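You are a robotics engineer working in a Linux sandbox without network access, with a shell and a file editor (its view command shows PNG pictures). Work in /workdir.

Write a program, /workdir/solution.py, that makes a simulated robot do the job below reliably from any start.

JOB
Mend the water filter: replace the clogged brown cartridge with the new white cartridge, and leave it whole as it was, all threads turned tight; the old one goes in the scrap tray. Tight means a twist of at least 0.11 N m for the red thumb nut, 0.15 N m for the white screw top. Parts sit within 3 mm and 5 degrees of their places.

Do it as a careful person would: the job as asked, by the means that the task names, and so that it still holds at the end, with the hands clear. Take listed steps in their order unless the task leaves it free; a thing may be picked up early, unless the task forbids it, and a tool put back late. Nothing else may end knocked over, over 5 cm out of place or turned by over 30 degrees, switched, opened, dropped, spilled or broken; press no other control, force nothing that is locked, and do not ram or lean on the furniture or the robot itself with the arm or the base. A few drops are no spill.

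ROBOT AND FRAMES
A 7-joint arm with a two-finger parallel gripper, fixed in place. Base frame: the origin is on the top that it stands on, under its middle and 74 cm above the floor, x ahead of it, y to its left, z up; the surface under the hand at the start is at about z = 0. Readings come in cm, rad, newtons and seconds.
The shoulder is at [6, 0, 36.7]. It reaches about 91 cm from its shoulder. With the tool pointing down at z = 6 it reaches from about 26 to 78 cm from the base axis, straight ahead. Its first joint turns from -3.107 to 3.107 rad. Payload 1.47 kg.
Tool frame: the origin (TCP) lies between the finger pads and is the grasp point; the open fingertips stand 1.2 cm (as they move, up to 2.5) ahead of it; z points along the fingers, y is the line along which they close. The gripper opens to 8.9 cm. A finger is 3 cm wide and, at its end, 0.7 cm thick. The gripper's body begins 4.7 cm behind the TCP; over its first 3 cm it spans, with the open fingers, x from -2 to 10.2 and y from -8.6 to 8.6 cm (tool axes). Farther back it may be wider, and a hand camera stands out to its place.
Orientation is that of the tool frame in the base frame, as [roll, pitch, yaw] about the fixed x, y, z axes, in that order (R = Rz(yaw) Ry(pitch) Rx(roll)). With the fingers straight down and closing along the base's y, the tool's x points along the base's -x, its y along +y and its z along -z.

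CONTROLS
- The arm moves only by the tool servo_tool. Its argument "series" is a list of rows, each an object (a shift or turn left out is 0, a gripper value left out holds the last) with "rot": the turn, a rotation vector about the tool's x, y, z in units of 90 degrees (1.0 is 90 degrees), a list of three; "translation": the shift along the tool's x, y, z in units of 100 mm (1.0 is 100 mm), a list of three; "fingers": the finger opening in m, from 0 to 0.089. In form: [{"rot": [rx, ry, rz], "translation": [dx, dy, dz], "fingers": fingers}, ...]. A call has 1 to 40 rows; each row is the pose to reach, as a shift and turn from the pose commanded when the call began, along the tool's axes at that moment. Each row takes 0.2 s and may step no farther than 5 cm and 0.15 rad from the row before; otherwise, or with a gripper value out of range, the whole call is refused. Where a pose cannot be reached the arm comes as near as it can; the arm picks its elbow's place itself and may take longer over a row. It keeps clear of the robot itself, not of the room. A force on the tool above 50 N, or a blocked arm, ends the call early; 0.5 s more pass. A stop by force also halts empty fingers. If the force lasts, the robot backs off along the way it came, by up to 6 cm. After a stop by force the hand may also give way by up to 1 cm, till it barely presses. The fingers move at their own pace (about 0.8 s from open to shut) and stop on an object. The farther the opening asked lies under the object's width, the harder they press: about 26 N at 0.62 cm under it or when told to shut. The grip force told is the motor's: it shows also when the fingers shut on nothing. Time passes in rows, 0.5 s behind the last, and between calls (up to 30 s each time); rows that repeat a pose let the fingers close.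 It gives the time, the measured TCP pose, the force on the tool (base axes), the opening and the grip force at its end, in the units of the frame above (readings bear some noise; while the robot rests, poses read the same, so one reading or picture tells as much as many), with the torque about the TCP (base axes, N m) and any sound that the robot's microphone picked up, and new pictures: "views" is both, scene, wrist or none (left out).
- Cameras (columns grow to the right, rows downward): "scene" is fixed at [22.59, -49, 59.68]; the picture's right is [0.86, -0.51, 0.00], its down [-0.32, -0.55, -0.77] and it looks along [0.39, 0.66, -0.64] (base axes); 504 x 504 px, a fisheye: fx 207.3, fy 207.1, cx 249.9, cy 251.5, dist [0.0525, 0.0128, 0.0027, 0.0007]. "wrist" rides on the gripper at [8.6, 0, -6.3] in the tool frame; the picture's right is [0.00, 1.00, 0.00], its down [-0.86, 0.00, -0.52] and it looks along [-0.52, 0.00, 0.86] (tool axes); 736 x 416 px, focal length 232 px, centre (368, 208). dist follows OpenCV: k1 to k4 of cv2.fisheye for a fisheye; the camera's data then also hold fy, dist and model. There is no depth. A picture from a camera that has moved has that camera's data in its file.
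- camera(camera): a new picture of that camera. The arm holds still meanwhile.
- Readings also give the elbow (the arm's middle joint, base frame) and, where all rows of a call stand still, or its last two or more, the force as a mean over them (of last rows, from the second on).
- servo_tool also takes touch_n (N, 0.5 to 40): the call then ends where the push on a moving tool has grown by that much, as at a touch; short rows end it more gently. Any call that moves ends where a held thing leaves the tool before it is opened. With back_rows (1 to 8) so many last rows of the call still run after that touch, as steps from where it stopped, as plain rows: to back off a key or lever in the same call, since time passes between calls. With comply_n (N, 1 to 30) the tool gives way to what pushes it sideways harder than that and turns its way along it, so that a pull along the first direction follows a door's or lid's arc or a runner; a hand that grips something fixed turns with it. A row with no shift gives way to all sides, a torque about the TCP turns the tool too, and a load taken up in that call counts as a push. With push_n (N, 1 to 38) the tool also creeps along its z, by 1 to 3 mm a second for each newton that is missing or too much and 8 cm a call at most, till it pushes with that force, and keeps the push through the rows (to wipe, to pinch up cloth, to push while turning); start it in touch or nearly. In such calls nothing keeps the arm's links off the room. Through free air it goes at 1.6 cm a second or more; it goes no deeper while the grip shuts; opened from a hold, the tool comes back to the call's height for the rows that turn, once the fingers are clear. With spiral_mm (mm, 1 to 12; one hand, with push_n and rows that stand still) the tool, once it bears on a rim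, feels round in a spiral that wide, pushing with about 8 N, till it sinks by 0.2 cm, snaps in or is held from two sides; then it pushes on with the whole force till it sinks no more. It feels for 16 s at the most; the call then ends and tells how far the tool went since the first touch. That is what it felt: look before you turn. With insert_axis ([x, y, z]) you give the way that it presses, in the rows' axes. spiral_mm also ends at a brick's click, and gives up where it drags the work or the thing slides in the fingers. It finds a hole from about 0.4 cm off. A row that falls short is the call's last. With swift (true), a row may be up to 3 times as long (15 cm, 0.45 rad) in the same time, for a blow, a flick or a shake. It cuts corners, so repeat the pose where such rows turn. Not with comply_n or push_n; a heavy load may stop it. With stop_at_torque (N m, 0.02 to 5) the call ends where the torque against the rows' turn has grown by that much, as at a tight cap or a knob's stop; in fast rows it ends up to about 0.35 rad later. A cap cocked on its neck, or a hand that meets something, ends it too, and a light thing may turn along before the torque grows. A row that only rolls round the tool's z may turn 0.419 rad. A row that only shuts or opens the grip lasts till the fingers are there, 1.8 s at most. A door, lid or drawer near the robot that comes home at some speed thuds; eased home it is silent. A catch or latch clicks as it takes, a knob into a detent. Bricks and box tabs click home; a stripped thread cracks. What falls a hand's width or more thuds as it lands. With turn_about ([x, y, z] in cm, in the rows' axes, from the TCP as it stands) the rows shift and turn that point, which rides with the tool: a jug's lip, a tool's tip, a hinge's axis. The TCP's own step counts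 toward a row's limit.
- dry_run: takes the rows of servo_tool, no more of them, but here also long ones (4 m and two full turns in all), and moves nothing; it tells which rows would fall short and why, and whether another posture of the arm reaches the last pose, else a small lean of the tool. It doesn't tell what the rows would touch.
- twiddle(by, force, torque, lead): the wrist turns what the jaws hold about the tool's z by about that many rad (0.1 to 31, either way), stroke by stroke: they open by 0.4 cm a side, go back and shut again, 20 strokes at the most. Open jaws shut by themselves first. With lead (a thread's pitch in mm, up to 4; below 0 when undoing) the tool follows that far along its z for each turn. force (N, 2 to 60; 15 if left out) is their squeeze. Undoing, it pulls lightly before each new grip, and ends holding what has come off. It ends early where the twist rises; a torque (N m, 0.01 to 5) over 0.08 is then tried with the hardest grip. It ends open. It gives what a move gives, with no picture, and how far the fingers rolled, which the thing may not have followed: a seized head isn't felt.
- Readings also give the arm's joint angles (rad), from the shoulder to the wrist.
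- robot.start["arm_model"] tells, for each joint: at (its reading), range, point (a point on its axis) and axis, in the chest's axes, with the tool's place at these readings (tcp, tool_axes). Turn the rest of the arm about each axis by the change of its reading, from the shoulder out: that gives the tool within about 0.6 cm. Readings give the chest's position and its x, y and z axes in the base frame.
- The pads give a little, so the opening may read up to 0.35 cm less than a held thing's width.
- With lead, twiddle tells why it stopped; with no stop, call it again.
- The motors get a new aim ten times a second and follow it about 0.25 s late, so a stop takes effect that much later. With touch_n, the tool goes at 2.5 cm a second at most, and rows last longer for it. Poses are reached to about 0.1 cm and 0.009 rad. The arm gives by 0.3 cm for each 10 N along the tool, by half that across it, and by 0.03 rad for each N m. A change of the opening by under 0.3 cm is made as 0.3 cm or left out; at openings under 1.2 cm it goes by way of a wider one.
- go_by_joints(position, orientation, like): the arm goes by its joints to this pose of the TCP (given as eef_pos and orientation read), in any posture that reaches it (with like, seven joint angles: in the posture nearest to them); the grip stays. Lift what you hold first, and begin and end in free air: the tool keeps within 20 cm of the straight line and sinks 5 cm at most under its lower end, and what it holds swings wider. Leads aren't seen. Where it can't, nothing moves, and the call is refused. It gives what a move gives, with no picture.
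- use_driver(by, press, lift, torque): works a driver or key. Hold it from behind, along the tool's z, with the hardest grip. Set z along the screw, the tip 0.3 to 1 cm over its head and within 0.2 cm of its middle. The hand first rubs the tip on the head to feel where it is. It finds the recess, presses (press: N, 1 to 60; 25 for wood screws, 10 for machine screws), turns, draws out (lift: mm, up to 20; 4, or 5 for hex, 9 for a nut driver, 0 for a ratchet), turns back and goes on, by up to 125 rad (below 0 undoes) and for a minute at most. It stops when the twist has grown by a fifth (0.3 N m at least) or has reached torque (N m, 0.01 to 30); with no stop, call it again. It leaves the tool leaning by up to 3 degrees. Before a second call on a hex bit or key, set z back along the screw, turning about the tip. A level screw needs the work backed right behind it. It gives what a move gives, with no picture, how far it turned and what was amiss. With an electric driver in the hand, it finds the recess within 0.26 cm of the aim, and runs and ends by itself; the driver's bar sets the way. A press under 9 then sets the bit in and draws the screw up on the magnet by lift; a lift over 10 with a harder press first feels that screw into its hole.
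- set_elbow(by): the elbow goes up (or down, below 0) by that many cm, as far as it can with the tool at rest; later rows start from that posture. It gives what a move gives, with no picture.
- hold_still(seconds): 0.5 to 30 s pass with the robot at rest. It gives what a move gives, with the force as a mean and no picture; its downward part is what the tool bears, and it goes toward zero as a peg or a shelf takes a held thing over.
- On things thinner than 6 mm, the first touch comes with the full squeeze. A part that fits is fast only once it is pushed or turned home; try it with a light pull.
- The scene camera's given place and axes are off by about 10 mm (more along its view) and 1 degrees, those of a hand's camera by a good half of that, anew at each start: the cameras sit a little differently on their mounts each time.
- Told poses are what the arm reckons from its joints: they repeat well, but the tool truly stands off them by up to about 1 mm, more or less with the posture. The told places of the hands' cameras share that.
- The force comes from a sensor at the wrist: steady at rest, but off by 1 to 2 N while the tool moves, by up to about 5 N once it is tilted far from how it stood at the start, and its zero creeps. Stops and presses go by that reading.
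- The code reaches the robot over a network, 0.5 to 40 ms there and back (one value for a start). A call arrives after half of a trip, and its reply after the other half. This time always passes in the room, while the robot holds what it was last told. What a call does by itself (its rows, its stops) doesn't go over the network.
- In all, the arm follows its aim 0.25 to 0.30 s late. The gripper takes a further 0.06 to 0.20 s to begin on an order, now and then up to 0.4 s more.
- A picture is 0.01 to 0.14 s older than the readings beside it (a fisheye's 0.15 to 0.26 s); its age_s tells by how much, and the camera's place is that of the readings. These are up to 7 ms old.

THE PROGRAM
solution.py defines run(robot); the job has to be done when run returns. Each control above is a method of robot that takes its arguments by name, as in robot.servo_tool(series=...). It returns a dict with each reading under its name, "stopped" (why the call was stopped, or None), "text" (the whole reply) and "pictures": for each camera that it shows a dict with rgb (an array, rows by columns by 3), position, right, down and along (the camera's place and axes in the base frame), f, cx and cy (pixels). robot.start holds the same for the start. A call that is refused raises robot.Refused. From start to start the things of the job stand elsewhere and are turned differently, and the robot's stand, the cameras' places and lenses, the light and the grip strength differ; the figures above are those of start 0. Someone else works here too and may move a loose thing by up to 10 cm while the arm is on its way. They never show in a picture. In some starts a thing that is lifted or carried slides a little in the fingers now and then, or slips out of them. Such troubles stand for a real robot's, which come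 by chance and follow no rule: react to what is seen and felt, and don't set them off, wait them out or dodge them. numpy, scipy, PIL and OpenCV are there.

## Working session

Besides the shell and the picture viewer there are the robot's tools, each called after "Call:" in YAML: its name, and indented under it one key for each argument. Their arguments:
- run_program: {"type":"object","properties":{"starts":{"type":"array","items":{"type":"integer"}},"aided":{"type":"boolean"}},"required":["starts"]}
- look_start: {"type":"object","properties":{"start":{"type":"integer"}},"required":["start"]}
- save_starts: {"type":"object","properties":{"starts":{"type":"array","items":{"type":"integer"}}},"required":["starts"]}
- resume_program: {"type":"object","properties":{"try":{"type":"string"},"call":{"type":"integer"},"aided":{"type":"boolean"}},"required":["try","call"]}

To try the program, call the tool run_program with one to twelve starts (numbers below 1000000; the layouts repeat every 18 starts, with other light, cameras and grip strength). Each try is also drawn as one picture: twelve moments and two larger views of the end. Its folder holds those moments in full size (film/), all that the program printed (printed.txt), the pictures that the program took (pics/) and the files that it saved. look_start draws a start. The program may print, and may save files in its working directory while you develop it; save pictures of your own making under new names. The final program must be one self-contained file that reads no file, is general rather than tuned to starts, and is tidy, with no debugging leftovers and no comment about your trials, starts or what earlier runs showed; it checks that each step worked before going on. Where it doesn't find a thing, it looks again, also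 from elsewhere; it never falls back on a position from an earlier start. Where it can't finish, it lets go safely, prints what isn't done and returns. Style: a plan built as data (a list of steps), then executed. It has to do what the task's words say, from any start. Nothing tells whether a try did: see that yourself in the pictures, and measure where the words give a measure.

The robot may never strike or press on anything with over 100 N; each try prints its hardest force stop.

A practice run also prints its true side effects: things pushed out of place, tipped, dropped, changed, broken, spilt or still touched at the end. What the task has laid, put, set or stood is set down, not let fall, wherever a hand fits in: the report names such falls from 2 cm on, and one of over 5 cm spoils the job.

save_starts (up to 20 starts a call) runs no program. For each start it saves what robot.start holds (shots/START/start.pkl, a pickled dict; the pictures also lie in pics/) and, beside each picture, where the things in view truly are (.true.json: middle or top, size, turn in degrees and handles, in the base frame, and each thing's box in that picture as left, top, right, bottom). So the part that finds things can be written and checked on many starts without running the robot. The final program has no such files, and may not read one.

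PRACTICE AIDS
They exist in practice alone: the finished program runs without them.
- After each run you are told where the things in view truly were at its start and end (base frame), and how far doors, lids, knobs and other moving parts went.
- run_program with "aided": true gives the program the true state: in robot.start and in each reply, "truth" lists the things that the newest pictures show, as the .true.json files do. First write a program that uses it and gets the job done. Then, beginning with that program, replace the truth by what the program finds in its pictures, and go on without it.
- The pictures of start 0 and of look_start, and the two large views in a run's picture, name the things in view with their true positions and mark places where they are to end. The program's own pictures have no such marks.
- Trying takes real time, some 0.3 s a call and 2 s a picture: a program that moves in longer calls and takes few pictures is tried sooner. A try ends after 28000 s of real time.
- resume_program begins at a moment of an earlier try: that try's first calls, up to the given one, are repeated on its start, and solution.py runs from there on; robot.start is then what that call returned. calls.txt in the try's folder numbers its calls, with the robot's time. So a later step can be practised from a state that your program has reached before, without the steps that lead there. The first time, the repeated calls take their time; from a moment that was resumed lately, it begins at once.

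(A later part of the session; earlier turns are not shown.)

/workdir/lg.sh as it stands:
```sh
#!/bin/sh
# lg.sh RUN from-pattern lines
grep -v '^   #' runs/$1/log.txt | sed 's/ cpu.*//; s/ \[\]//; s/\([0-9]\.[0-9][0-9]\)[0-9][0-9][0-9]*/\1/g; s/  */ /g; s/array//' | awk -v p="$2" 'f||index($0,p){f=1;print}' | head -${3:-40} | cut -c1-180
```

Call:
run_program:
  starts: [0,2,3,5,6,9,13,17]
  aided: true

```text
start 0: the program ran to its end; ended at 1282 s after 422 calls; force stops 0; side effects: none; picture: runs/021_start0/film.png
truly, at the start (base frame, cm): water filter base middle [25.7, -40.6, 8.3], turned -84.0 degrees; new white cartridge middle [22.5, -14.0, 2.8], turned -95.0 degrees; blue spacer middle [25.7, -40.6, 6.7], turned -84.0 degrees; carbon block middle [25.7, -40.6, 8.8], turned -84.0 degrees; pressure plate middle [25.7, -40.6, 10.8], turned -84.0 degrees; filter cover middle [25.7, -40.6, 8.9], turned -84.0 degrees; red thumb nut middle [25.7, -40.6, 12.3], turned -84.0 degrees; white screw top middle [25.7, -40.6, 16.4], turned -84.0 degrees; clogged brown cartridge middle [25.7, -40.6, 4.2], turned -84.0 degrees; filter scrap top [25.1, -65.1, 0.4], turned -119.0 degrees; scrap tray middle [25.1, -65.1, 1.5], turned -119.0 degrees; cartridge board middle [23.4, -14.8, 0.4], turned -90.0 degrees
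truly, at the end (base frame, cm): water filter base middle [25.6, -40.4, 8.3], turned -86.0 degrees; new white cartridge middle [25.7, -40.5, 4.2], turned -51.0 degrees; carbon block middle [25.7, -40.5, 8.8], turned -157.0 degrees; pressure plate middle [25.7, -40.5, 10.8], turned -140.0 degrees; filter cover middle [25.5, -40.5, 8.9], turned -88.0 degrees; white screw top middle [25.6, -40.4, 16.4], turned -10.0 degrees; clogged brown cartridge middle [25.8, -64.7, 2.4], turned -98.0 degrees; filter scrap top [25.1, -65.1, 0.4], turned -119.0 degrees; water filter leaflet middle [49.3, -31.3, 13.3], turned -101.0 degrees; scrap tray middle [25.1, -65.1, 1.5], turned -119.0 degrees; cartridge board middle [23.4, -14.8, 0.4], turned -90.0 degrees
fit the spacer: the blue spacer was not gripped
The filter is mended.

start 2: the program ran to its end; ended at 1249 s after 414 calls; force stops 0; side effects: none; picture: runs/021_start2/film.png
truly, at the start (base frame, cm): water filter base middle [34.0, -40.7, 8.3], turned -94.0 degrees; new white cartridge middle [24.0, -11.0, 2.6], turned 30.0 degrees; blue spacer middle [34.0, -40.7, 6.7], turned -94.0 degrees; carbon block middle [34.0, -40.7, 8.8], turned -94.0 degrees; pressure plate middle [34.0, -40.7, 10.8], turned -94.0 degrees; filter cover middle [34.0, -40.7, 8.9], turned -94.0 degrees; red thumb nut middle [34.0, -40.7, 12.3], turned -94.0 degrees; white screw top middle [34.0, -40.7, 16.4], turned -94.0 degrees; clogged brown cartridge middle [34.0, -40.7, 4.2], turned -94.0 degrees; filter scrap top [21.4, -65.1, 0.4], turned -101.0 degrees; cartridge board middle [21.9, -16.3, 0.4], turned -91.0 degrees; scrap tray middle [21.4, -65.1, 1.5], turned -101.0 degrees
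truly, at the end (base frame, cm): water filter base middle [34.0, -40.7, 8.3], turned -94.0 degrees; new white cartridge middle [34.0, -40.8, 4.2], turned -110.0 degrees; carbon block middle [34.0, -40.8, 8.8], turned 32.0 degrees; pressure plate middle [34.0, -40.8, 10.8], turned -94.0 degrees; filter cover middle [33.9, -40.8, 8.9], turned -95.0 degrees; red thumb nut middle [34.0, -40.7, 12.3], turned 148.0 degrees; white screw top middle [34.0, -40.7, 16.4], turned 51.0 degrees; clogged brown cartridge middle [20.7, -64.6, 2.4], turned -97.0 degrees; filter scrap top [21.4, -65.1, 0.4], turned -101.0 degrees; water filter leaflet middle [55.1, -29.0, 13.3], turned -93.0 degrees; scrap tray middle [21.4, -65.1, 1.5], turned -101.0 degrees; cartridge board middle [21.9, -16.3, 0.4], turned -91.0 degrees
The filter is mended.

start 3: the program ran to its end; ended at 1251 s after 413 calls; force stops 0; side effects: none; picture: runs/021_start3/film.png
truly, at the start (base frame, cm): water filter base middle [30.9, -38.9, 8.3], turned -83.0 degrees; new white cartridge middle [25.2, -11.4, 2.5], turned 170.0 degrees; carbon block middle [30.9, -38.9, 8.8], turned -83.0 degrees; pressure plate middle [30.9, -38.9, 10.8], turned -83.0 degrees; filter cover middle [30.9, -38.9, 8.9], turned -83.0 degrees; red thumb nut middle [30.9, -38.9, 12.3], turned -83.0 degrees; white screw top middle [30.9, -38.9, 16.4], turned -83.0 degrees; clogged brown cartridge middle [30.9, -38.9, 4.2], turned -83.0 degrees; filter scrap top [23.6, -64.3, 0.4], turned -62.0 degrees; water filter leaflet middle [53.4, -26.2, 13.3], turned -95.0 degrees; cartridge board middle [21.2, -17.1, 0.4], turned -96.0 degrees
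truly, at the end (base frame, cm): water filter base middle [30.9, -38.9, 8.3], turned -82.0 degrees; new white cartridge middle [30.9, -38.8, 4.2], turned -164.0 degrees; carbon block middle [30.8, -38.8, 8.8], turned 42.0 degrees; pressure plate middle [31.0, -38.8, 10.8], turned -126.0 degrees; filter cover middle [30.9, -39.0, 8.9], turned -119.0 degrees; red thumb nut middle [30.9, -38.9, 12.3], turned -118.0 degrees; white screw top middle [30.9, -38.9, 16.4], turned -145.0 degrees; clogged brown cartridge middle [24.2, -64.5, 2.4], turned -105.0 degrees; filter scrap top [23.7, -64.3, 0.4], turned -62.0 degrees; water filter leaflet middle [53.4, -26.2, 13.3], turned -95.0 degrees; cartridge board middle [21.2, -17.1, 0.4], turned -96.0 degrees; scrap tray middle [23.7, -64.3, 1.5], turned -62.0 degrees
The filter is mended.

start 5: the program ran to its end; ended at 1238 s after 411 calls; force stops 0; side effects: none; picture: runs/021_start5/film.png
truly, at the start (base frame, cm): water filter base middle [30.9, -39.5, 8.3], turned -88.0 degrees; new white cartridge middle [15.9, -12.2, 2.7], turned -8.0 degrees; carbon block middle [30.9, -39.5, 8.8], turned -88.0 degrees; pressure plate middle [30.9, -39.5, 10.8], turned -88.0 degrees; filter cover middle [30.9, -39.5, 8.9], turned -88.0 degrees; red thumb nut middle [30.9, -39.5, 12.3], turned -88.0 degrees; white screw top middle [30.9, -39.5, 16.4], turned -88.0 degrees; clogged brown cartridge middle [30.9, -39.5, 4.2], turned -88.0 degrees; filter scrap top [21.1, -61.1, 0.4], turned -87.0 degrees; water filter leaflet middle [52.5, -38.2, 13.3], turned -95.0 degrees; cartridge board middle [21.0, -16.5, 0.4], turned -83.0 degrees
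truly, at the end (base frame, cm): water filter base middle [30.9, -39.5, 8.3], turned -88.0 degrees; new white cartridge middle [30.9, -39.5, 4.2], turned -154.0 degrees; carbon block middle [30.8, -39.6, 8.8], turned 24.0 degrees; pressure plate middle [30.9, -39.6, 10.8], turned 165.0 degrees; filter cover middle [30.9, -39.6, 8.9], turned -133.0 degrees; red thumb nut middle [30.9, -39.5, 12.3], turned -155.0 degrees; white screw top middle [30.9, -39.5, 16.4], turned -152.0 degrees; clogged brown cartridge middle [20.1, -60.8, 2.4], turned 39.0 degrees; filter scrap top [21.1, -61.1, 0.4], turned -87.0 degrees; water filter leaflet middle [52.5, -38.2, 13.3], turned -95.0 degrees; scrap tray middle [21.1, -61.1, 1.5], turned -87.0 degrees; cartridge board middle [21.0, -16.5, 0.4], turned -83.0 degrees
fit the cover: the part slipped out of the fingers
The filter is mended.

start 6: the program ran to its end; ended at 744 s after 285 calls; force stops 0; side effects: filter carbon on the floor; picture: runs/021_start6/film.png
truly, at the start (base frame, cm): water filter base middle [32.5, 31.3, 8.3], turned 124.0 degrees; new white cartridge middle [32.4, 6.4, 2.8], turned 16.0 degrees; carbon block middle [32.5, 31.3, 8.8], turned 124.0 degrees; pressure plate middle [32.5, 31.3, 10.8], turned 124.0 degrees; filter cover middle [32.5, 31.3, 8.9], turned 124.0 degrees; red thumb nut middle [32.5, 31.3, 12.3], turned 124.0 degrees; white screw top middle [32.5, 31.3, 16.4], turned 124.0 degrees; clogged brown cartridge middle [32.5, 31.3, 4.2], turned 124.0 degrees; filter scrap top [27.9, 59.4, 0.4], turned 108.0 degrees; scrap tray middle [27.9, 59.4, 1.5], turned 108.0 degrees; water filter leaflet middle [0.1, 43.5, 13.3], turned 110.0 degrees; cartridge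 board middle [27.9, 9.2, 0.4], turned 98.0 degrees
truly, at the end (base frame, cm): water filter base middle [37.0, 32.7, 8.3], turned 133.0 degrees; new white cartridge middle [32.4, 6.4, 2.8], turned 16.0 degrees; blue spacer middle [22.2, 41.2, 0.6], turned 45.0 degrees; pressure plate middle [47.9, 41.1, 0.6], turned 106.0 degrees; filter cover middle [52.1, 15.0, 6.7], turned 141.0 degrees; red thumb nut middle [39.9, 47.2, 1.0], turned 142.0 degrees; white screw top middle [50.0, 30.9, 0.9], turned 125.0 degrees; clogged brown cartridge middle [27.8, 59.2, 2.4], turned 25.0 degrees; filter scrap top [27.9, 59.4, 0.4], turned 108.0 degrees; cartridge board middle [27.9, 9.2, 0.4], turned 98.0 degrees; yellow t-shirt middle [24.0, -21.7, 3.6], its own corners (two of the hem, then the upper outer ends) [[30.9, -22.3, 0.1], [24.6, -21.2, 0.1], [18.3, -15.6, 1.2], [29.9, -27.3, 0.4]], the middle of its top edge [15.5, -21.4, 0.2], 17% lying open
take off the carbon block: the carbon block was not gripped
take off the carbon block: the hand has no room at the carbon block
fit the white cartridge: the hand has no room at the white cartridge
fit the white cartridge: the hand has no room at the white cartridge
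fit the white cartridge: the hand has no room at the white cartridge
fit the white cartridge: the hand has no room at the white cartridge
fit the white cartridge: the hand has no room at the white cartridge
fit the white cartridge: the hand has no room at the white cartridge
Not done: fit the white cartridge; fit the spacer; fit the carbon block; fit the pressure plate; screw the thumb nut tight; fit the cover; screw the top tight; lift the hand clear.

start 9: the program ran to its end; ended at 717 s after 256 calls; force stops 0; side effects: none; picture: runs/021_start9/film.png
truly, at the start (base frame, cm): water filter base middle [17.2, 34.9, 8.3], turned 38.0 degrees; new white cartridge middle [25.7, 11.2, 2.8], turned -125.0 degrees; carbon block middle [17.2, 34.9, 8.8], turned 38.0 degrees; pressure plate middle [17.2, 34.9, 10.8], turned 38.0 degrees; filter cover middle [17.2, 34.9, 8.9], turned 38.0 degrees; red thumb nut middle [17.2, 34.9, 12.3], turned 38.0 degrees; white screw top middle [17.2, 34.9, 16.4], turned 38.0 degrees; clogged brown cartridge middle [17.2, 34.9, 4.2], turned 38.0 degrees; filter scrap top [25.4, 64.3, 0.4], turned 93.0 degrees; water filter leaflet middle [-6.3, 48.3, 13.3], turned 89.0 degrees
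truly, at the end (base frame, cm): water filter base middle [17.2, 34.9, 8.3], turned 38.0 degrees; new white cartridge middle [25.7, 11.2, 2.8], turned -125.0 degrees; blue spacer middle [38.0, 53.0, 0.6], turned -16.0 degrees; carbon block middle [32.0, 25.1, 1.5], turned -142.0 degrees; pressure plate middle [36.1, 37.1, 0.6], turned 16.0 degrees; filter cover middle [46.1, 23.1, 6.7], turned 38.0 degrees; red thumb nut middle [31.8, 45.2, 1.0], turned 106.0 degrees; white screw top middle [16.0, 53.1, 0.9], turned 111.0 degrees; clogged brown cartridge middle [48.0, 37.0, 2.0], turned 163.0 degrees; filter scrap top [25.4, 64.3, 0.4], turned 93.0 degrees
put the brown cartridge in the scrap tray: the brown cartridge could not be set in the tray
put the brown cartridge in the scrap tray: the brown cartridge could not be set in the tray
put the brown cartridge in the scrap tray: the brown cartridge could not be set in the tray
put the brown cartridge in the scrap tray: the brown cartridge could not be set in the tray
put the brown cartridge in the scrap tray: the brown cartridge could not be set in the tray
put the brown cartridge in the scrap tray: the brown cartridge could not be set in the tray
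Not done: put the brown cartridge in the scrap tray; fit the white cartridge; fit the spacer; fit the carbon block; fit the pressure plate; screw the thumb nut tight; fit the cover; screw the top tight; lift the hand clear.

start 13: the program ran to its end; ended at 872 s after 346 calls; force stops 0; side effects: none; picture: runs/021_start13/film.png
truly, at the start (base frame, cm): water filter base middle [30.0, -47.7, 8.3], turned 70.0 degrees; new white cartridge middle [30.7, -71.0, 2.8], turned -103.0 degrees; blue spacer middle [30.0, -47.7, 6.7], turned 70.0 degrees; carbon block middle [30.0, -47.7, 8.8], turned 70.0 degrees; pressure plate middle [30.0, -47.7, 10.8], turned 70.0 degrees; filter cover middle [30.0, -47.7, 8.9], turned 70.0 degrees; red thumb nut middle [30.0, -47.7, 12.3], turned 70.0 degrees; white screw top middle [30.0, -47.7, 16.4], turned 70.0 degrees; clogged brown cartridge middle [30.0, -47.7, 4.2], turned 70.0 degrees; filter scrap top [29.9, -19.2, 0.4], turned 111.0 degrees; water filter leaflet middle [0.5, -55.8, 13.3], turned 92.0 degrees
truly, at the end (base frame, cm): water filter base middle [30.1, -47.7, 8.3], turned 70.0 degrees; new white cartridge middle [30.7, -71.0, 2.8], turned -103.0 degrees; blue spacer middle [40.2, -29.2, 0.6], turned -21.0 degrees; carbon block middle [48.2, -0.9, 1.5], turned -128.0 degrees; pressure plate middle [19.9, -33.1, 0.6], turned 52.0 degrees; filter cover middle [50.0, -15.1, 6.7], turned 124.0 degrees; red thumb nut middle [48.1, -46.9, 1.0], turned -92.0 degrees; white screw top middle [44.0, -37.1, 0.9], turned 0.0 degrees; clogged brown cartridge middle [57.9, -1.2, 2.0], turned -74.0 degrees; filter scrap top [29.9, -19.2, 0.4], turned 111.0 degrees
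put the brown cartridge in the scrap tray: the brown cartridge could not be set in the tray
put the brown cartridge in the scrap tray: the brown cartridge could not be set in the tray
put the brown cartridge in the scrap tray: the brown cartridge could not be set in the tray
put the brown cartridge in the scrap tray: the brown cartridge could not be set in the tray
put the brown cartridge in the scrap tray: the brown cartridge could not be set in the tray
put the brown cartridge in the scrap tray: the brown cartridge could not be set in the tray
Not done: put the brown cartridge in the scrap tray; fit the white cartridge; fit the spacer; fit the carbon block; fit the pressure plate; screw the thumb nut tight; fit the cover; screw the top tight; lift the hand clear.

start 17: the program ran to its end; ended at 1145 s after 360 calls; force stops 0; side effects: none; picture: runs/021_start17/film.png
truly, at the start (base frame, cm): water filter base middle [35.7, -35.1, 8.3], turned 41.0 degrees; new white cartridge middle [33.2, -55.4, 2.8], turned 132.0 degrees; blue spacer middle [35.7, -35.1, 6.7], turned 41.0 degrees; carbon block middle [35.7, -35.1, 8.8], turned 41.0 degrees; pressure plate middle [35.7, -35.1, 10.8], turned 41.0 degrees; filter cover middle [35.7, -35.1, 8.9], turned 41.0 degrees; red thumb nut middle [35.7, -35.1, 12.3], turned 41.0 degrees; white screw top middle [35.7, -35.1, 16.4], turned 41.0 degrees; clogged brown cartridge middle [35.7, -35.1, 4.2], turned 41.0 degrees; filter scrap top [33.4, -15.0, 0.4], turned 93.0 degrees; water filter leaflet middle [6.2, -37.2, 13.3], turned 92.0 degrees; cartridge board middle [35.2, -60.0, 0.4], turned 87.0 degrees
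truly, at the end (base frame, cm): water filter base middle [35.7, -35.1, 8.3], turned 41.0 degrees; new white cartridge middle [35.8, -35.0, 4.2], turned 73.0 degrees; carbon block middle [35.8, -35.1, 8.8], turned 76.0 degrees; pressure plate middle [35.6, -35.1, 10.8], turned 58.0 degrees; filter cover middle [35.8, -35.0, 8.9], turned 41.0 degrees; red thumb nut middle [35.7, -35.1, 12.3], turned 149.0 degrees; white screw top middle [35.7, -35.1, 16.4], turned -19.0 degrees; clogged brown cartridge middle [33.0, -15.3, 2.4], turned -28.0 degrees; filter scrap top [33.4, -15.0, 0.4], turned 93.0 degrees; water filter leaflet middle [6.2, -37.2, 13.3], turned 92.0 degrees; scrap tray middle [33.4, -15.0, 1.5], turned 93.0 degrees; cartridge board middle [35.3, -60.0, 0.4], turned 87.0 degrees
The filter is mended.
```

```bash
cd /workdir; ./lg.sh 021_start6 "take off the pressure" 42;  awk '/== take off the carbon/{f=1} f' runs/021_start6/log.txt | grep '^   #' | sed 's/joints allow.*//; s/q=\[[^]]*\]//; s/  */ /g' | head -12 | cut -c1-200
```

```text
== take off the pressure plate
 approach [32.49 31.29 12.75] head=1.57
 find_base [32.54 31.3 0. ] err=[0.04 0. 0. ] tilt=0 [0.89]
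 stays_behind carbon block False lift=1.20 true up=1.2
 stays_behind carbon block False lift=1.22 true up=1.2
 stays_behind carbon block False lift=1.22 true up=1.2
 approach [48. 41. 2.45] head=1.26
 find_hold pressure plate dev=[-0.36 0. -0.03] pitch=31.9 was=[0. 0. 0.] 0.0 mytilt=32.0 err=[ 0.03 0.04 -0.03] tilt=34 [0.41, 0.89, 0.9, 0.9]
 lower [47.94 41.06 0. ] exp=0.00 -> 0.39
== take off the carbon block
 approach [32.46 31.54 10.5 ] head=1.88
 find_base NONE [0.24]
 approach [36.44 28.18 32. ] head=2.47
 find_base [36.96 32.73 0. ] err=[-0.04 0.03 0. ] tilt=0 [1.0, 1.0, 0.36]
 approach [36.81 32.94 10.5 ] head=2.20
 find_base [37.01 32.72 0. ] err=[0.01 0.02 0. ] tilt=0 [0.84]
!! TROUBLE the carbon block was not gripped
 approach [37.04 32.97 10.5 ] head=1.26
 find_base [37. 32.68 0. ] err=[-0. -0.02 0. ] tilt=0 [0.86]
 height_on_rod carbon block None seat=7.3 true=(([229.6, -67.5, -72.5]), 0) [0.23, 0.3, 0.23]
 approach [34.43 35.21 32. ] head=1.11
 approach [36.04 29.27 32. ] head=-3.07
 approach [38.12 29.36 32. ] head=0.01
 approach [51.04 32.27 12.06] head=2.20
 approach [51.01 32.31 12.06] head=-0.94
 examine carbon block False true=(([229.6, -67.5, -72.5]), 0) [0.31, 0.36, 0.3, 0.28, 0.28]
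 approach [45.46 40.02 12.06] head=0.31
 approach [45.49 40.05 12.06] head=-1.57
 examine carbon block False true=(([229.6, -67.5, -72.5]), 0) [0.61, 0.6, 0.59, 0.57, 0.53]
 approach [39.99 49.02 12.06] head=-0.94
 approach [39.99 48.98 12.06] head=0.94
 examine carbon block False true=(([229.6, -67.5, -72.5]), 0) [0.34, 0.31, 0.33, 0.33, 0.29]
 approach [52.34 40.3 12.06] head=2.51
 approach [52.31 40.34 12.06] head=-1.26
 examine carbon block False true=(([229.6, -67.5, -72.5]), 0) [0.14, 0.15, 0.21, 0.23, 0.21]
 approach [36.85 34.7 42. ] head=1.61
 approach [36.04 29.27 42. ] head=-3.07
 approach [40.37 33.6 42. ] head=-0.99
 approach [33.97 4. 12.49] head=0.31
 approach [36.19 -2.47 12.53] head=2.20
 examine carbon block True [32.24 6.4 3.23] mytilt=4.2 err=[-197.36 73.9 75.73] tilt=0 [0.49, 0.34, 0.82, 0.31, 0.79]
 approach NONE
 #134 servo t=509.1 p=[47.67 40.11 9.74] F=[ 0.1 0. -0.1] w=7.2 g=0.1 
 #135 servo t=511.1 p=[47.61 40.14 24.68] F=[ 0.3 0.2 -0.2] w=7.2 g=0.1 
 #136 go_by t=513.1 p=[32.49 31.56 24.87] F=[0.1 0.2 0. ] w=7.2 g=0.1 
 #137 servo t=513.9 p=[32.46 31.58 21.82] F=[0.1 0. 0.2] w=7.2 g=0.1 
 #138 pic31 t=514.6
 #139 go_by t=516.4 p=[32.99 28.95 25.4 ] F=[ 0.2 -0.4 0. ] w=7.2 g=0.1 
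 #140 go_by t=518.0 p=[36.45 28.22 32.02] F=[ 0.3 0.1 -0.1] w=7.2 g=0.0 
 #141 pic32 t=518.7
 #142 go_by t=521.0 p=[35.54 28.25 25.05] F=[ 0.2 -0.2 0. ] w=7.2 g=0.1 
 #143 go_by t=522.5 p=[36.84 32.92 21.79] F=[0. 0.1 0.1] w=7.2 g=0.0 
 #144 pic33 t=523.3
 #145 servo t=524.1 p=[36.86 32.92 21.81] F=[0.1 0.1 0.2] w=7.2 g=0.0 
```

```bash
cd /workdir; ls; wc -l src/*.py; cat src/a_head.py src/b_geom.py src/c_kin.py src/d_things.py
```

```text
build.sh
cal.pkl
dev.py
devlog.py
e1.py
e10.py
e2.py
e3.py
e4.py
e5.py
e6.py
e7.py
e8.py
e9.py
geo.py
lg.sh
lib0.py
multi.py
pics
pv.py
runs
sheet.py
shots
solution.py
src
start0
t1.py
t10.py
t11.py
t12.py
t13.py
t14.py
t2.py
t3.py
t4.py
t5.py
t6.py
t7.py
t8.py
t9.py
v
x1.py
x2.py
x3.py
x4.py
x_head.py
   18 src/a_head.py
   93 src/b_geom.py
   73 src/c_kin.py
  100 src/d_things.py
  176 src/e_view.py
  119 src/f_table.py
  213 src/g_arm.py
  246 src/h_eyes.py
  390 src/i_job.py
 1428 total
"""Replace the clogged cartridge of the water filter.

The filter is a stack of parts on an upright rod.  The program surveys the table with the hand camera,
takes the stack off part by part, swaps the cartridge and builds the stack up again.  Parts low on the
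rod are held with a leaning hand, so that the rod passes beside the gripper's body.
Lengths are in cm, angles in rad, forces in N and twists in N m.
"""
from dataclasses import dataclass, replace
from itertools import product

import cv2
import numpy as np
from scipy import ndimage
from scipy.optimize import least_squares
from scipy.spatial.transform import Rotation

UP = np.array([0.0, 0.0, 1.0])
HEADINGS = np.arange(20) * np.pi / 10


# ---------------------------------------------------------------- geometry

class Trouble(Exception):
    """A step could not be done."""


class Slipped(Trouble):
    """The held part has left the fingers."""


def unit(v):
    v = np.asarray(v, float)
    return v / np.maximum(np.linalg.norm(v, axis=-1, keepdims=True), 1e-12)


def turn(rotvec):
    return cv2.Rodrigues(np.asarray(rotvec, float))[0]


def turn_between(start, end):
    """The rotation vector, in the outer frame, that takes one orientation to another."""
    return Rotation.from_matrix(end @ start.T).as_rotvec()


def tilt_to(axis):
    """The least rotation that takes the vertical to this axis."""
    normal = np.cross(UP, axis)
    if np.linalg.norm(normal) < 1e-9:
        return np.eye(3) if axis[2] > 0 else turn([np.pi, 0, 0])
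    return turn(unit(normal) * np.arctan2(np.linalg.norm(normal), axis[2]))


def level(heading):
    return np.array([np.cos(heading), np.sin(heading), 0.0])


def bearing(vector):
    return np.arctan2(vector[1], vector[0])


def apart(one, other):
    """The level distance between two places."""
    return np.linalg.norm(np.asarray(one)[..., :2] - other[:2], axis=-1)


def ring(radius, angles):
    return radius * np.column_stack([np.cos(angles), np.sin(angles), np.zeros(len(angles))])


def at_height(point, z):
    return np.array([point[0], point[1], z])


def hand_axes(heading, lean=0.0):
    """Tool axes, fingers down, the camera's side toward the heading and the hand leaning that way."""
    x = level(heading)
    return np.column_stack([x, np.cross(-UP, x), -UP]) @ turn([0, -lean, 0])


@dataclass
class Pose:
    p: np.ndarray
    R: np.ndarray

    def apply(self, points):
        return np.asarray(points) @ self.R.T + self.p

    def local(self, points):
        return (np.asarray(points) - self.p) @ self.R

    def __matmul__(self, other):
        return Pose(self.apply(other.p), self.R @ other.R)

    def inverse(self):
        return Pose(-self.p @ self.R, self.R.T)

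    def shifted(self, shift):
        return Pose(self.p + shift, self.R)

    def nudged(self, twist):
        return Pose(self.p + twist[:3], turn(twist[3:]) @ self.R)

    def raised_to(self, z):
        return Pose(at_height(self.p, z), self.R)

    def toward(self, other, share):
        return Pose(self.p + share * (other.p - self.p), turn(share * turn_between(self.R, other.R)) @ self.R)


def upright(place, heading=0.0):
    return Pose(np.array(place, float), turn(heading * UP))


# ---------------------------------------------------------------- the arm's kinematics

class Kinematics:
    """Forward and inverse kinematics from the arm model that the robot tells."""

    def __init__(self, start):
        model = start["arm_model"]
        chest = Pose(np.array(start["chest position"], float), np.array(start["chest axes"], float).T)
        self.rest = np.array(model["at"], float)
        self.low, self.high = np.array(model["range"], float).T
        self.points = chest.apply(model["point"])
        self.axes = unit(np.array(model["axis"], float) @ chest.R.T)
        self.tool = Pose(chest.apply(model["tcp"]), Rotation.from_euler("xyz", start["orientation"]).as_matrix())
        self.shoulder = self.points[0]

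    def chain(self, joints):
        """The tool's pose, and a point and the axis of each joint."""
        R, t = np.eye(3), np.zeros(3)
        points, axes = np.empty((7, 3)), np.empty((7, 3))
        for i, change in enumerate(joints - self.rest):
            points[i], axes[i] = R @ self.points[i] + t, R @ self.axes[i]
            R = R @ turn(self.axes[i] * change)
            t = points[i] - R @ self.points[i]
        return Pose(R @ self.tool.p + t, R @ self.tool.R), points, axes

    def solve(self, goal, joints, rounds=40):
        """Joint angles near the given ones that reach the goal, or None."""
        joints = np.array(joints, float)
        for _ in range(rounds):
            tool, points, axes = self.chain(joints)
            error = np.r_[(goal.p - tool.p) / 30, turn_between(tool.R, goal.R)]
            size = np.linalg.norm(error)
            if size < 1e-3:
                return joints
            jacobian = np.vstack([np.cross(axes, tool.p - points).T / 30, axes.T])
            step = jacobian.T @ np.linalg.solve(jacobian @ jacobian.T + (1e-4 + 0.02 * size) * np.eye(6), error)
            joints += step * min(1.0, 0.5 / np.abs(step).max())
        return None

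    def margin(self, joints):
        """How far the posture is from the joints' ends, a stretched elbow and an upper arm that leans far back."""
        return min((joints - self.low).min(), (self.high - joints).min(), joints[3] - 0.55, joints[1] + 0.8)

    def postures(self, goal, near):
        """Elbow-up postures that reach the goal, the nearest to the given one first."""
        offset = goal.p - 24 * goal.R[:, 2] - self.shoulder
        azimuth = np.arctan2(offset[1], offset[0])
        roll = np.pi + azimuth - np.arctan2(goal.R[1, 1], goal.R[0, 1]) - np.pi / 2
        seeds = [near] + [[azimuth, 0.1, 0.0, 2.1, wrist, bend, roll - wrist]
                          for wrist, bend in ((0, 0.8), (1.4, 0.8), (-1.4, 0.8), (0, -0.6), (2.4, 0.8), (-2.4, 0.8))]
        found = []
        for seed in seeds:
            joints = self.solve(goal, seed)
            if joints is None:
                continue
            joints[::2] = (joints[::2] + np.pi) % (2 * np.pi) - np.pi
            if self.margin(joints) > 0.12 and abs(joints[2]) < 1.3 \
                    and all(np.abs(joints - other).max() > 0.4 for other in found):
                found.append(joints)
        return sorted(found, key=lambda joints: np.abs(joints - near).sum() + 3 * abs(joints[2]))

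    def follow(self, joints, start, end):
        """The postures along a straight move of the tool, or None where it can't be followed."""
        count = int(max(np.linalg.norm(end.p - start.p) / 3, np.linalg.norm(turn_between(start.R, end.R)) / 0.2)) + 1
        path = [joints]
        for share in np.arange(1, count + 1) / count:
            joints = self.solve(start.toward(end, share), joints, 12)
            if joints is None or self.margin(joints) < 0.1 or np.abs(joints - path[-1]).max() > 0.45:
                return None
            path.append(joints)
        return path


# ---------------------------------------------------------------- the filter's parts

@dataclass(frozen=True)
class Shape:
    """A stack of coaxial cylinders (radius, bottom, top) with a hole; screens only hide what is behind them."""
    cylinders: tuple
    hole: float = 0.0
    screens: tuple = ()

    @property
    def radius(self):
        return max(radius for radius, _, _ in self.cylinders)

    @property
    def height(self):
        return max(top for _, _, top in self.cylinders)

    def hull(self, margin=0.0):
        """Points around the shape."""
        angles = np.arange(12) * np.pi / 6
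        return np.vstack([ring(self.radius + margin, angles) + z * UP for z in (-margin, self.height + margin)])

    def hides(self, points, eye):
        """Which of these points the shape hides from the eye."""
        ray = eye - points
        rise = np.where(np.abs(ray[:, 2]) < 1e-6, 1e-6, ray[:, 2])
        nearest = -(points[:, :2] * ray[:, :2]).sum(1) / np.maximum((ray[:, :2] ** 2).sum(1), 1e-9)
        hidden = np.zeros(len(points), bool)
        for radius, bottom, top in self.cylinders + self.screens:
            first, last = np.clip(np.sort([(bottom + 0.01 - points[:, 2]) / rise,
                                           (top - 0.01 - points[:, 2]) / rise], axis=0), 0, 1)
            closest = points[:, :2] + np.clip(nearest, first, last)[:, None] * ray[:, :2]
            hidden |= (last > first) & (np.linalg.norm(closest, axis=1) < radius - 0.002)
        return hidden

    def outline(self, eye, spacing):
        """Points and tangents of the edges that the eye sees, in the shape's own frame."""
        points, tangents = [], []
        rims = [(radius, z) for radius, bottom, top in self.cylinders for z in (bottom, top)]
        rims = [(radius, z) for radius, z in rims
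                if not any(z == other_z and 0 < other - radius < 0.15 for other, other_z in rims)]
        if self.hole:
            rims += [(self.hole, 0.0), (self.hole, self.height)]
        for radius, z in rims:
            angles = np.linspace(0, 2 * np.pi, int(np.clip(2 * np.pi * radius / spacing, 8, 120)), endpoint=False)
            points.append(ring(radius, angles) + z * UP)
            tangents.append(ring(1.0, angles + np.pi / 2))
        for radius, bottom, top in self.cylinders:
            if np.hypot(eye[0], eye[1]) > radius:
                half = np.arccos(radius / np.hypot(eye[0], eye[1]))
                heights = np.arange(bottom + spacing / 2, top, spacing)
                for side in ring(radius, np.arctan2(eye[1], eye[0]) + np.array([-half, half])):
                    points.append(side + heights[:, None] * UP)
                    tangents.append(np.tile(UP, (len(heights), 1)))
        points, tangents = np.vstack(points), np.vstack(tangents)
        seen = ~self.hides(points, eye)
        return points[seen], tangents[seen]


@dataclass(frozen=True)
class Part:
    name: str
    shape: Shape
    seat: float  # height of its bottom in the whole filter
    grip: float  # height of the tool point over its bottom
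    lean: float = 0.0
    pitch: float = 0.0  # of its thread, in mm
    travel: float = 0.0  # how far its thread draws it down
    twist: float = 0.0  # to which it is turned tight

    @property
    def width(self):
        return 2 * self.shape.radius

    def on_rod(self, height):
        return tuple((radius, height + bottom, height + top) for radius, bottom, top in self.shape.cylinders)

    def grasp(self, heading):
        """The tool's pose in the part's frame."""
        back = 0.0 if not self.lean else 0.25 if self.width > 4 else 2.75 - self.shape.radius
        return Pose(self.grip * UP + back * level(heading), hand_axes(heading, self.lean))


LEAN = np.radians(38)
ROD_TIP = 16.6
TRAY_FLOOR = 0.4
BASE = ((7.2, 0.0, 1.5), (4.1, 1.5, 2.5))
CARTRIDGE = Shape(((2.5, 0.0, 0.3), (2.42, 0.3, 3.7), (2.5, 3.7, 4.0)), 0.45)
OLD = Part("brown cartridge", CARTRIDGE, seat=2.2, grip=4.6, lean=LEAN)
NEW = Part("white cartridge", CARTRIDGE, seat=2.2, grip=4.6, lean=LEAN)
SPACER = Part("blue spacer", Shape(((2.2, 0.0, 1.1),), 0.45), seat=6.2, grip=2.9, lean=LEAN)
CARBON = Part("carbon block", Shape(((2.5, 0.0, 3.0),), 0.45), seat=7.3, grip=3.2, lean=LEAN)
PLATE = Part("pressure plate", Shape(((2.7, 0.0, 1.1),), 0.45), seat=10.3, grip=2.45)
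NUT = Part("red thumb nut", Shape(((0.8, 0.0, 0.7), (1.5, 0.7, 1.9)), 0.4), seat=11.4, grip=2.8, pitch=1.25, travel=0.9, twist=0.2)
COVER = Part("cover", Shape(((3.6, 0.0, 11.9), (1.7, 11.9, 13.3)), 0.4), seat=2.2, grip=11.0)
TOP = Part("white screw top", Shape(((1.8, 0.0, 1.8),)), seat=15.5, grip=2.6, pitch=1.0, travel=0.4, twist=0.26)
EITHER_WAY_UP = (OLD, NEW, SPACER, CARBON, PLATE)
WHOLE_FILTER = Shape(BASE + ((3.6, 2.5, 14.1), (1.7, 14.1, 15.5)) + TOP.on_rod(TOP.seat))
```

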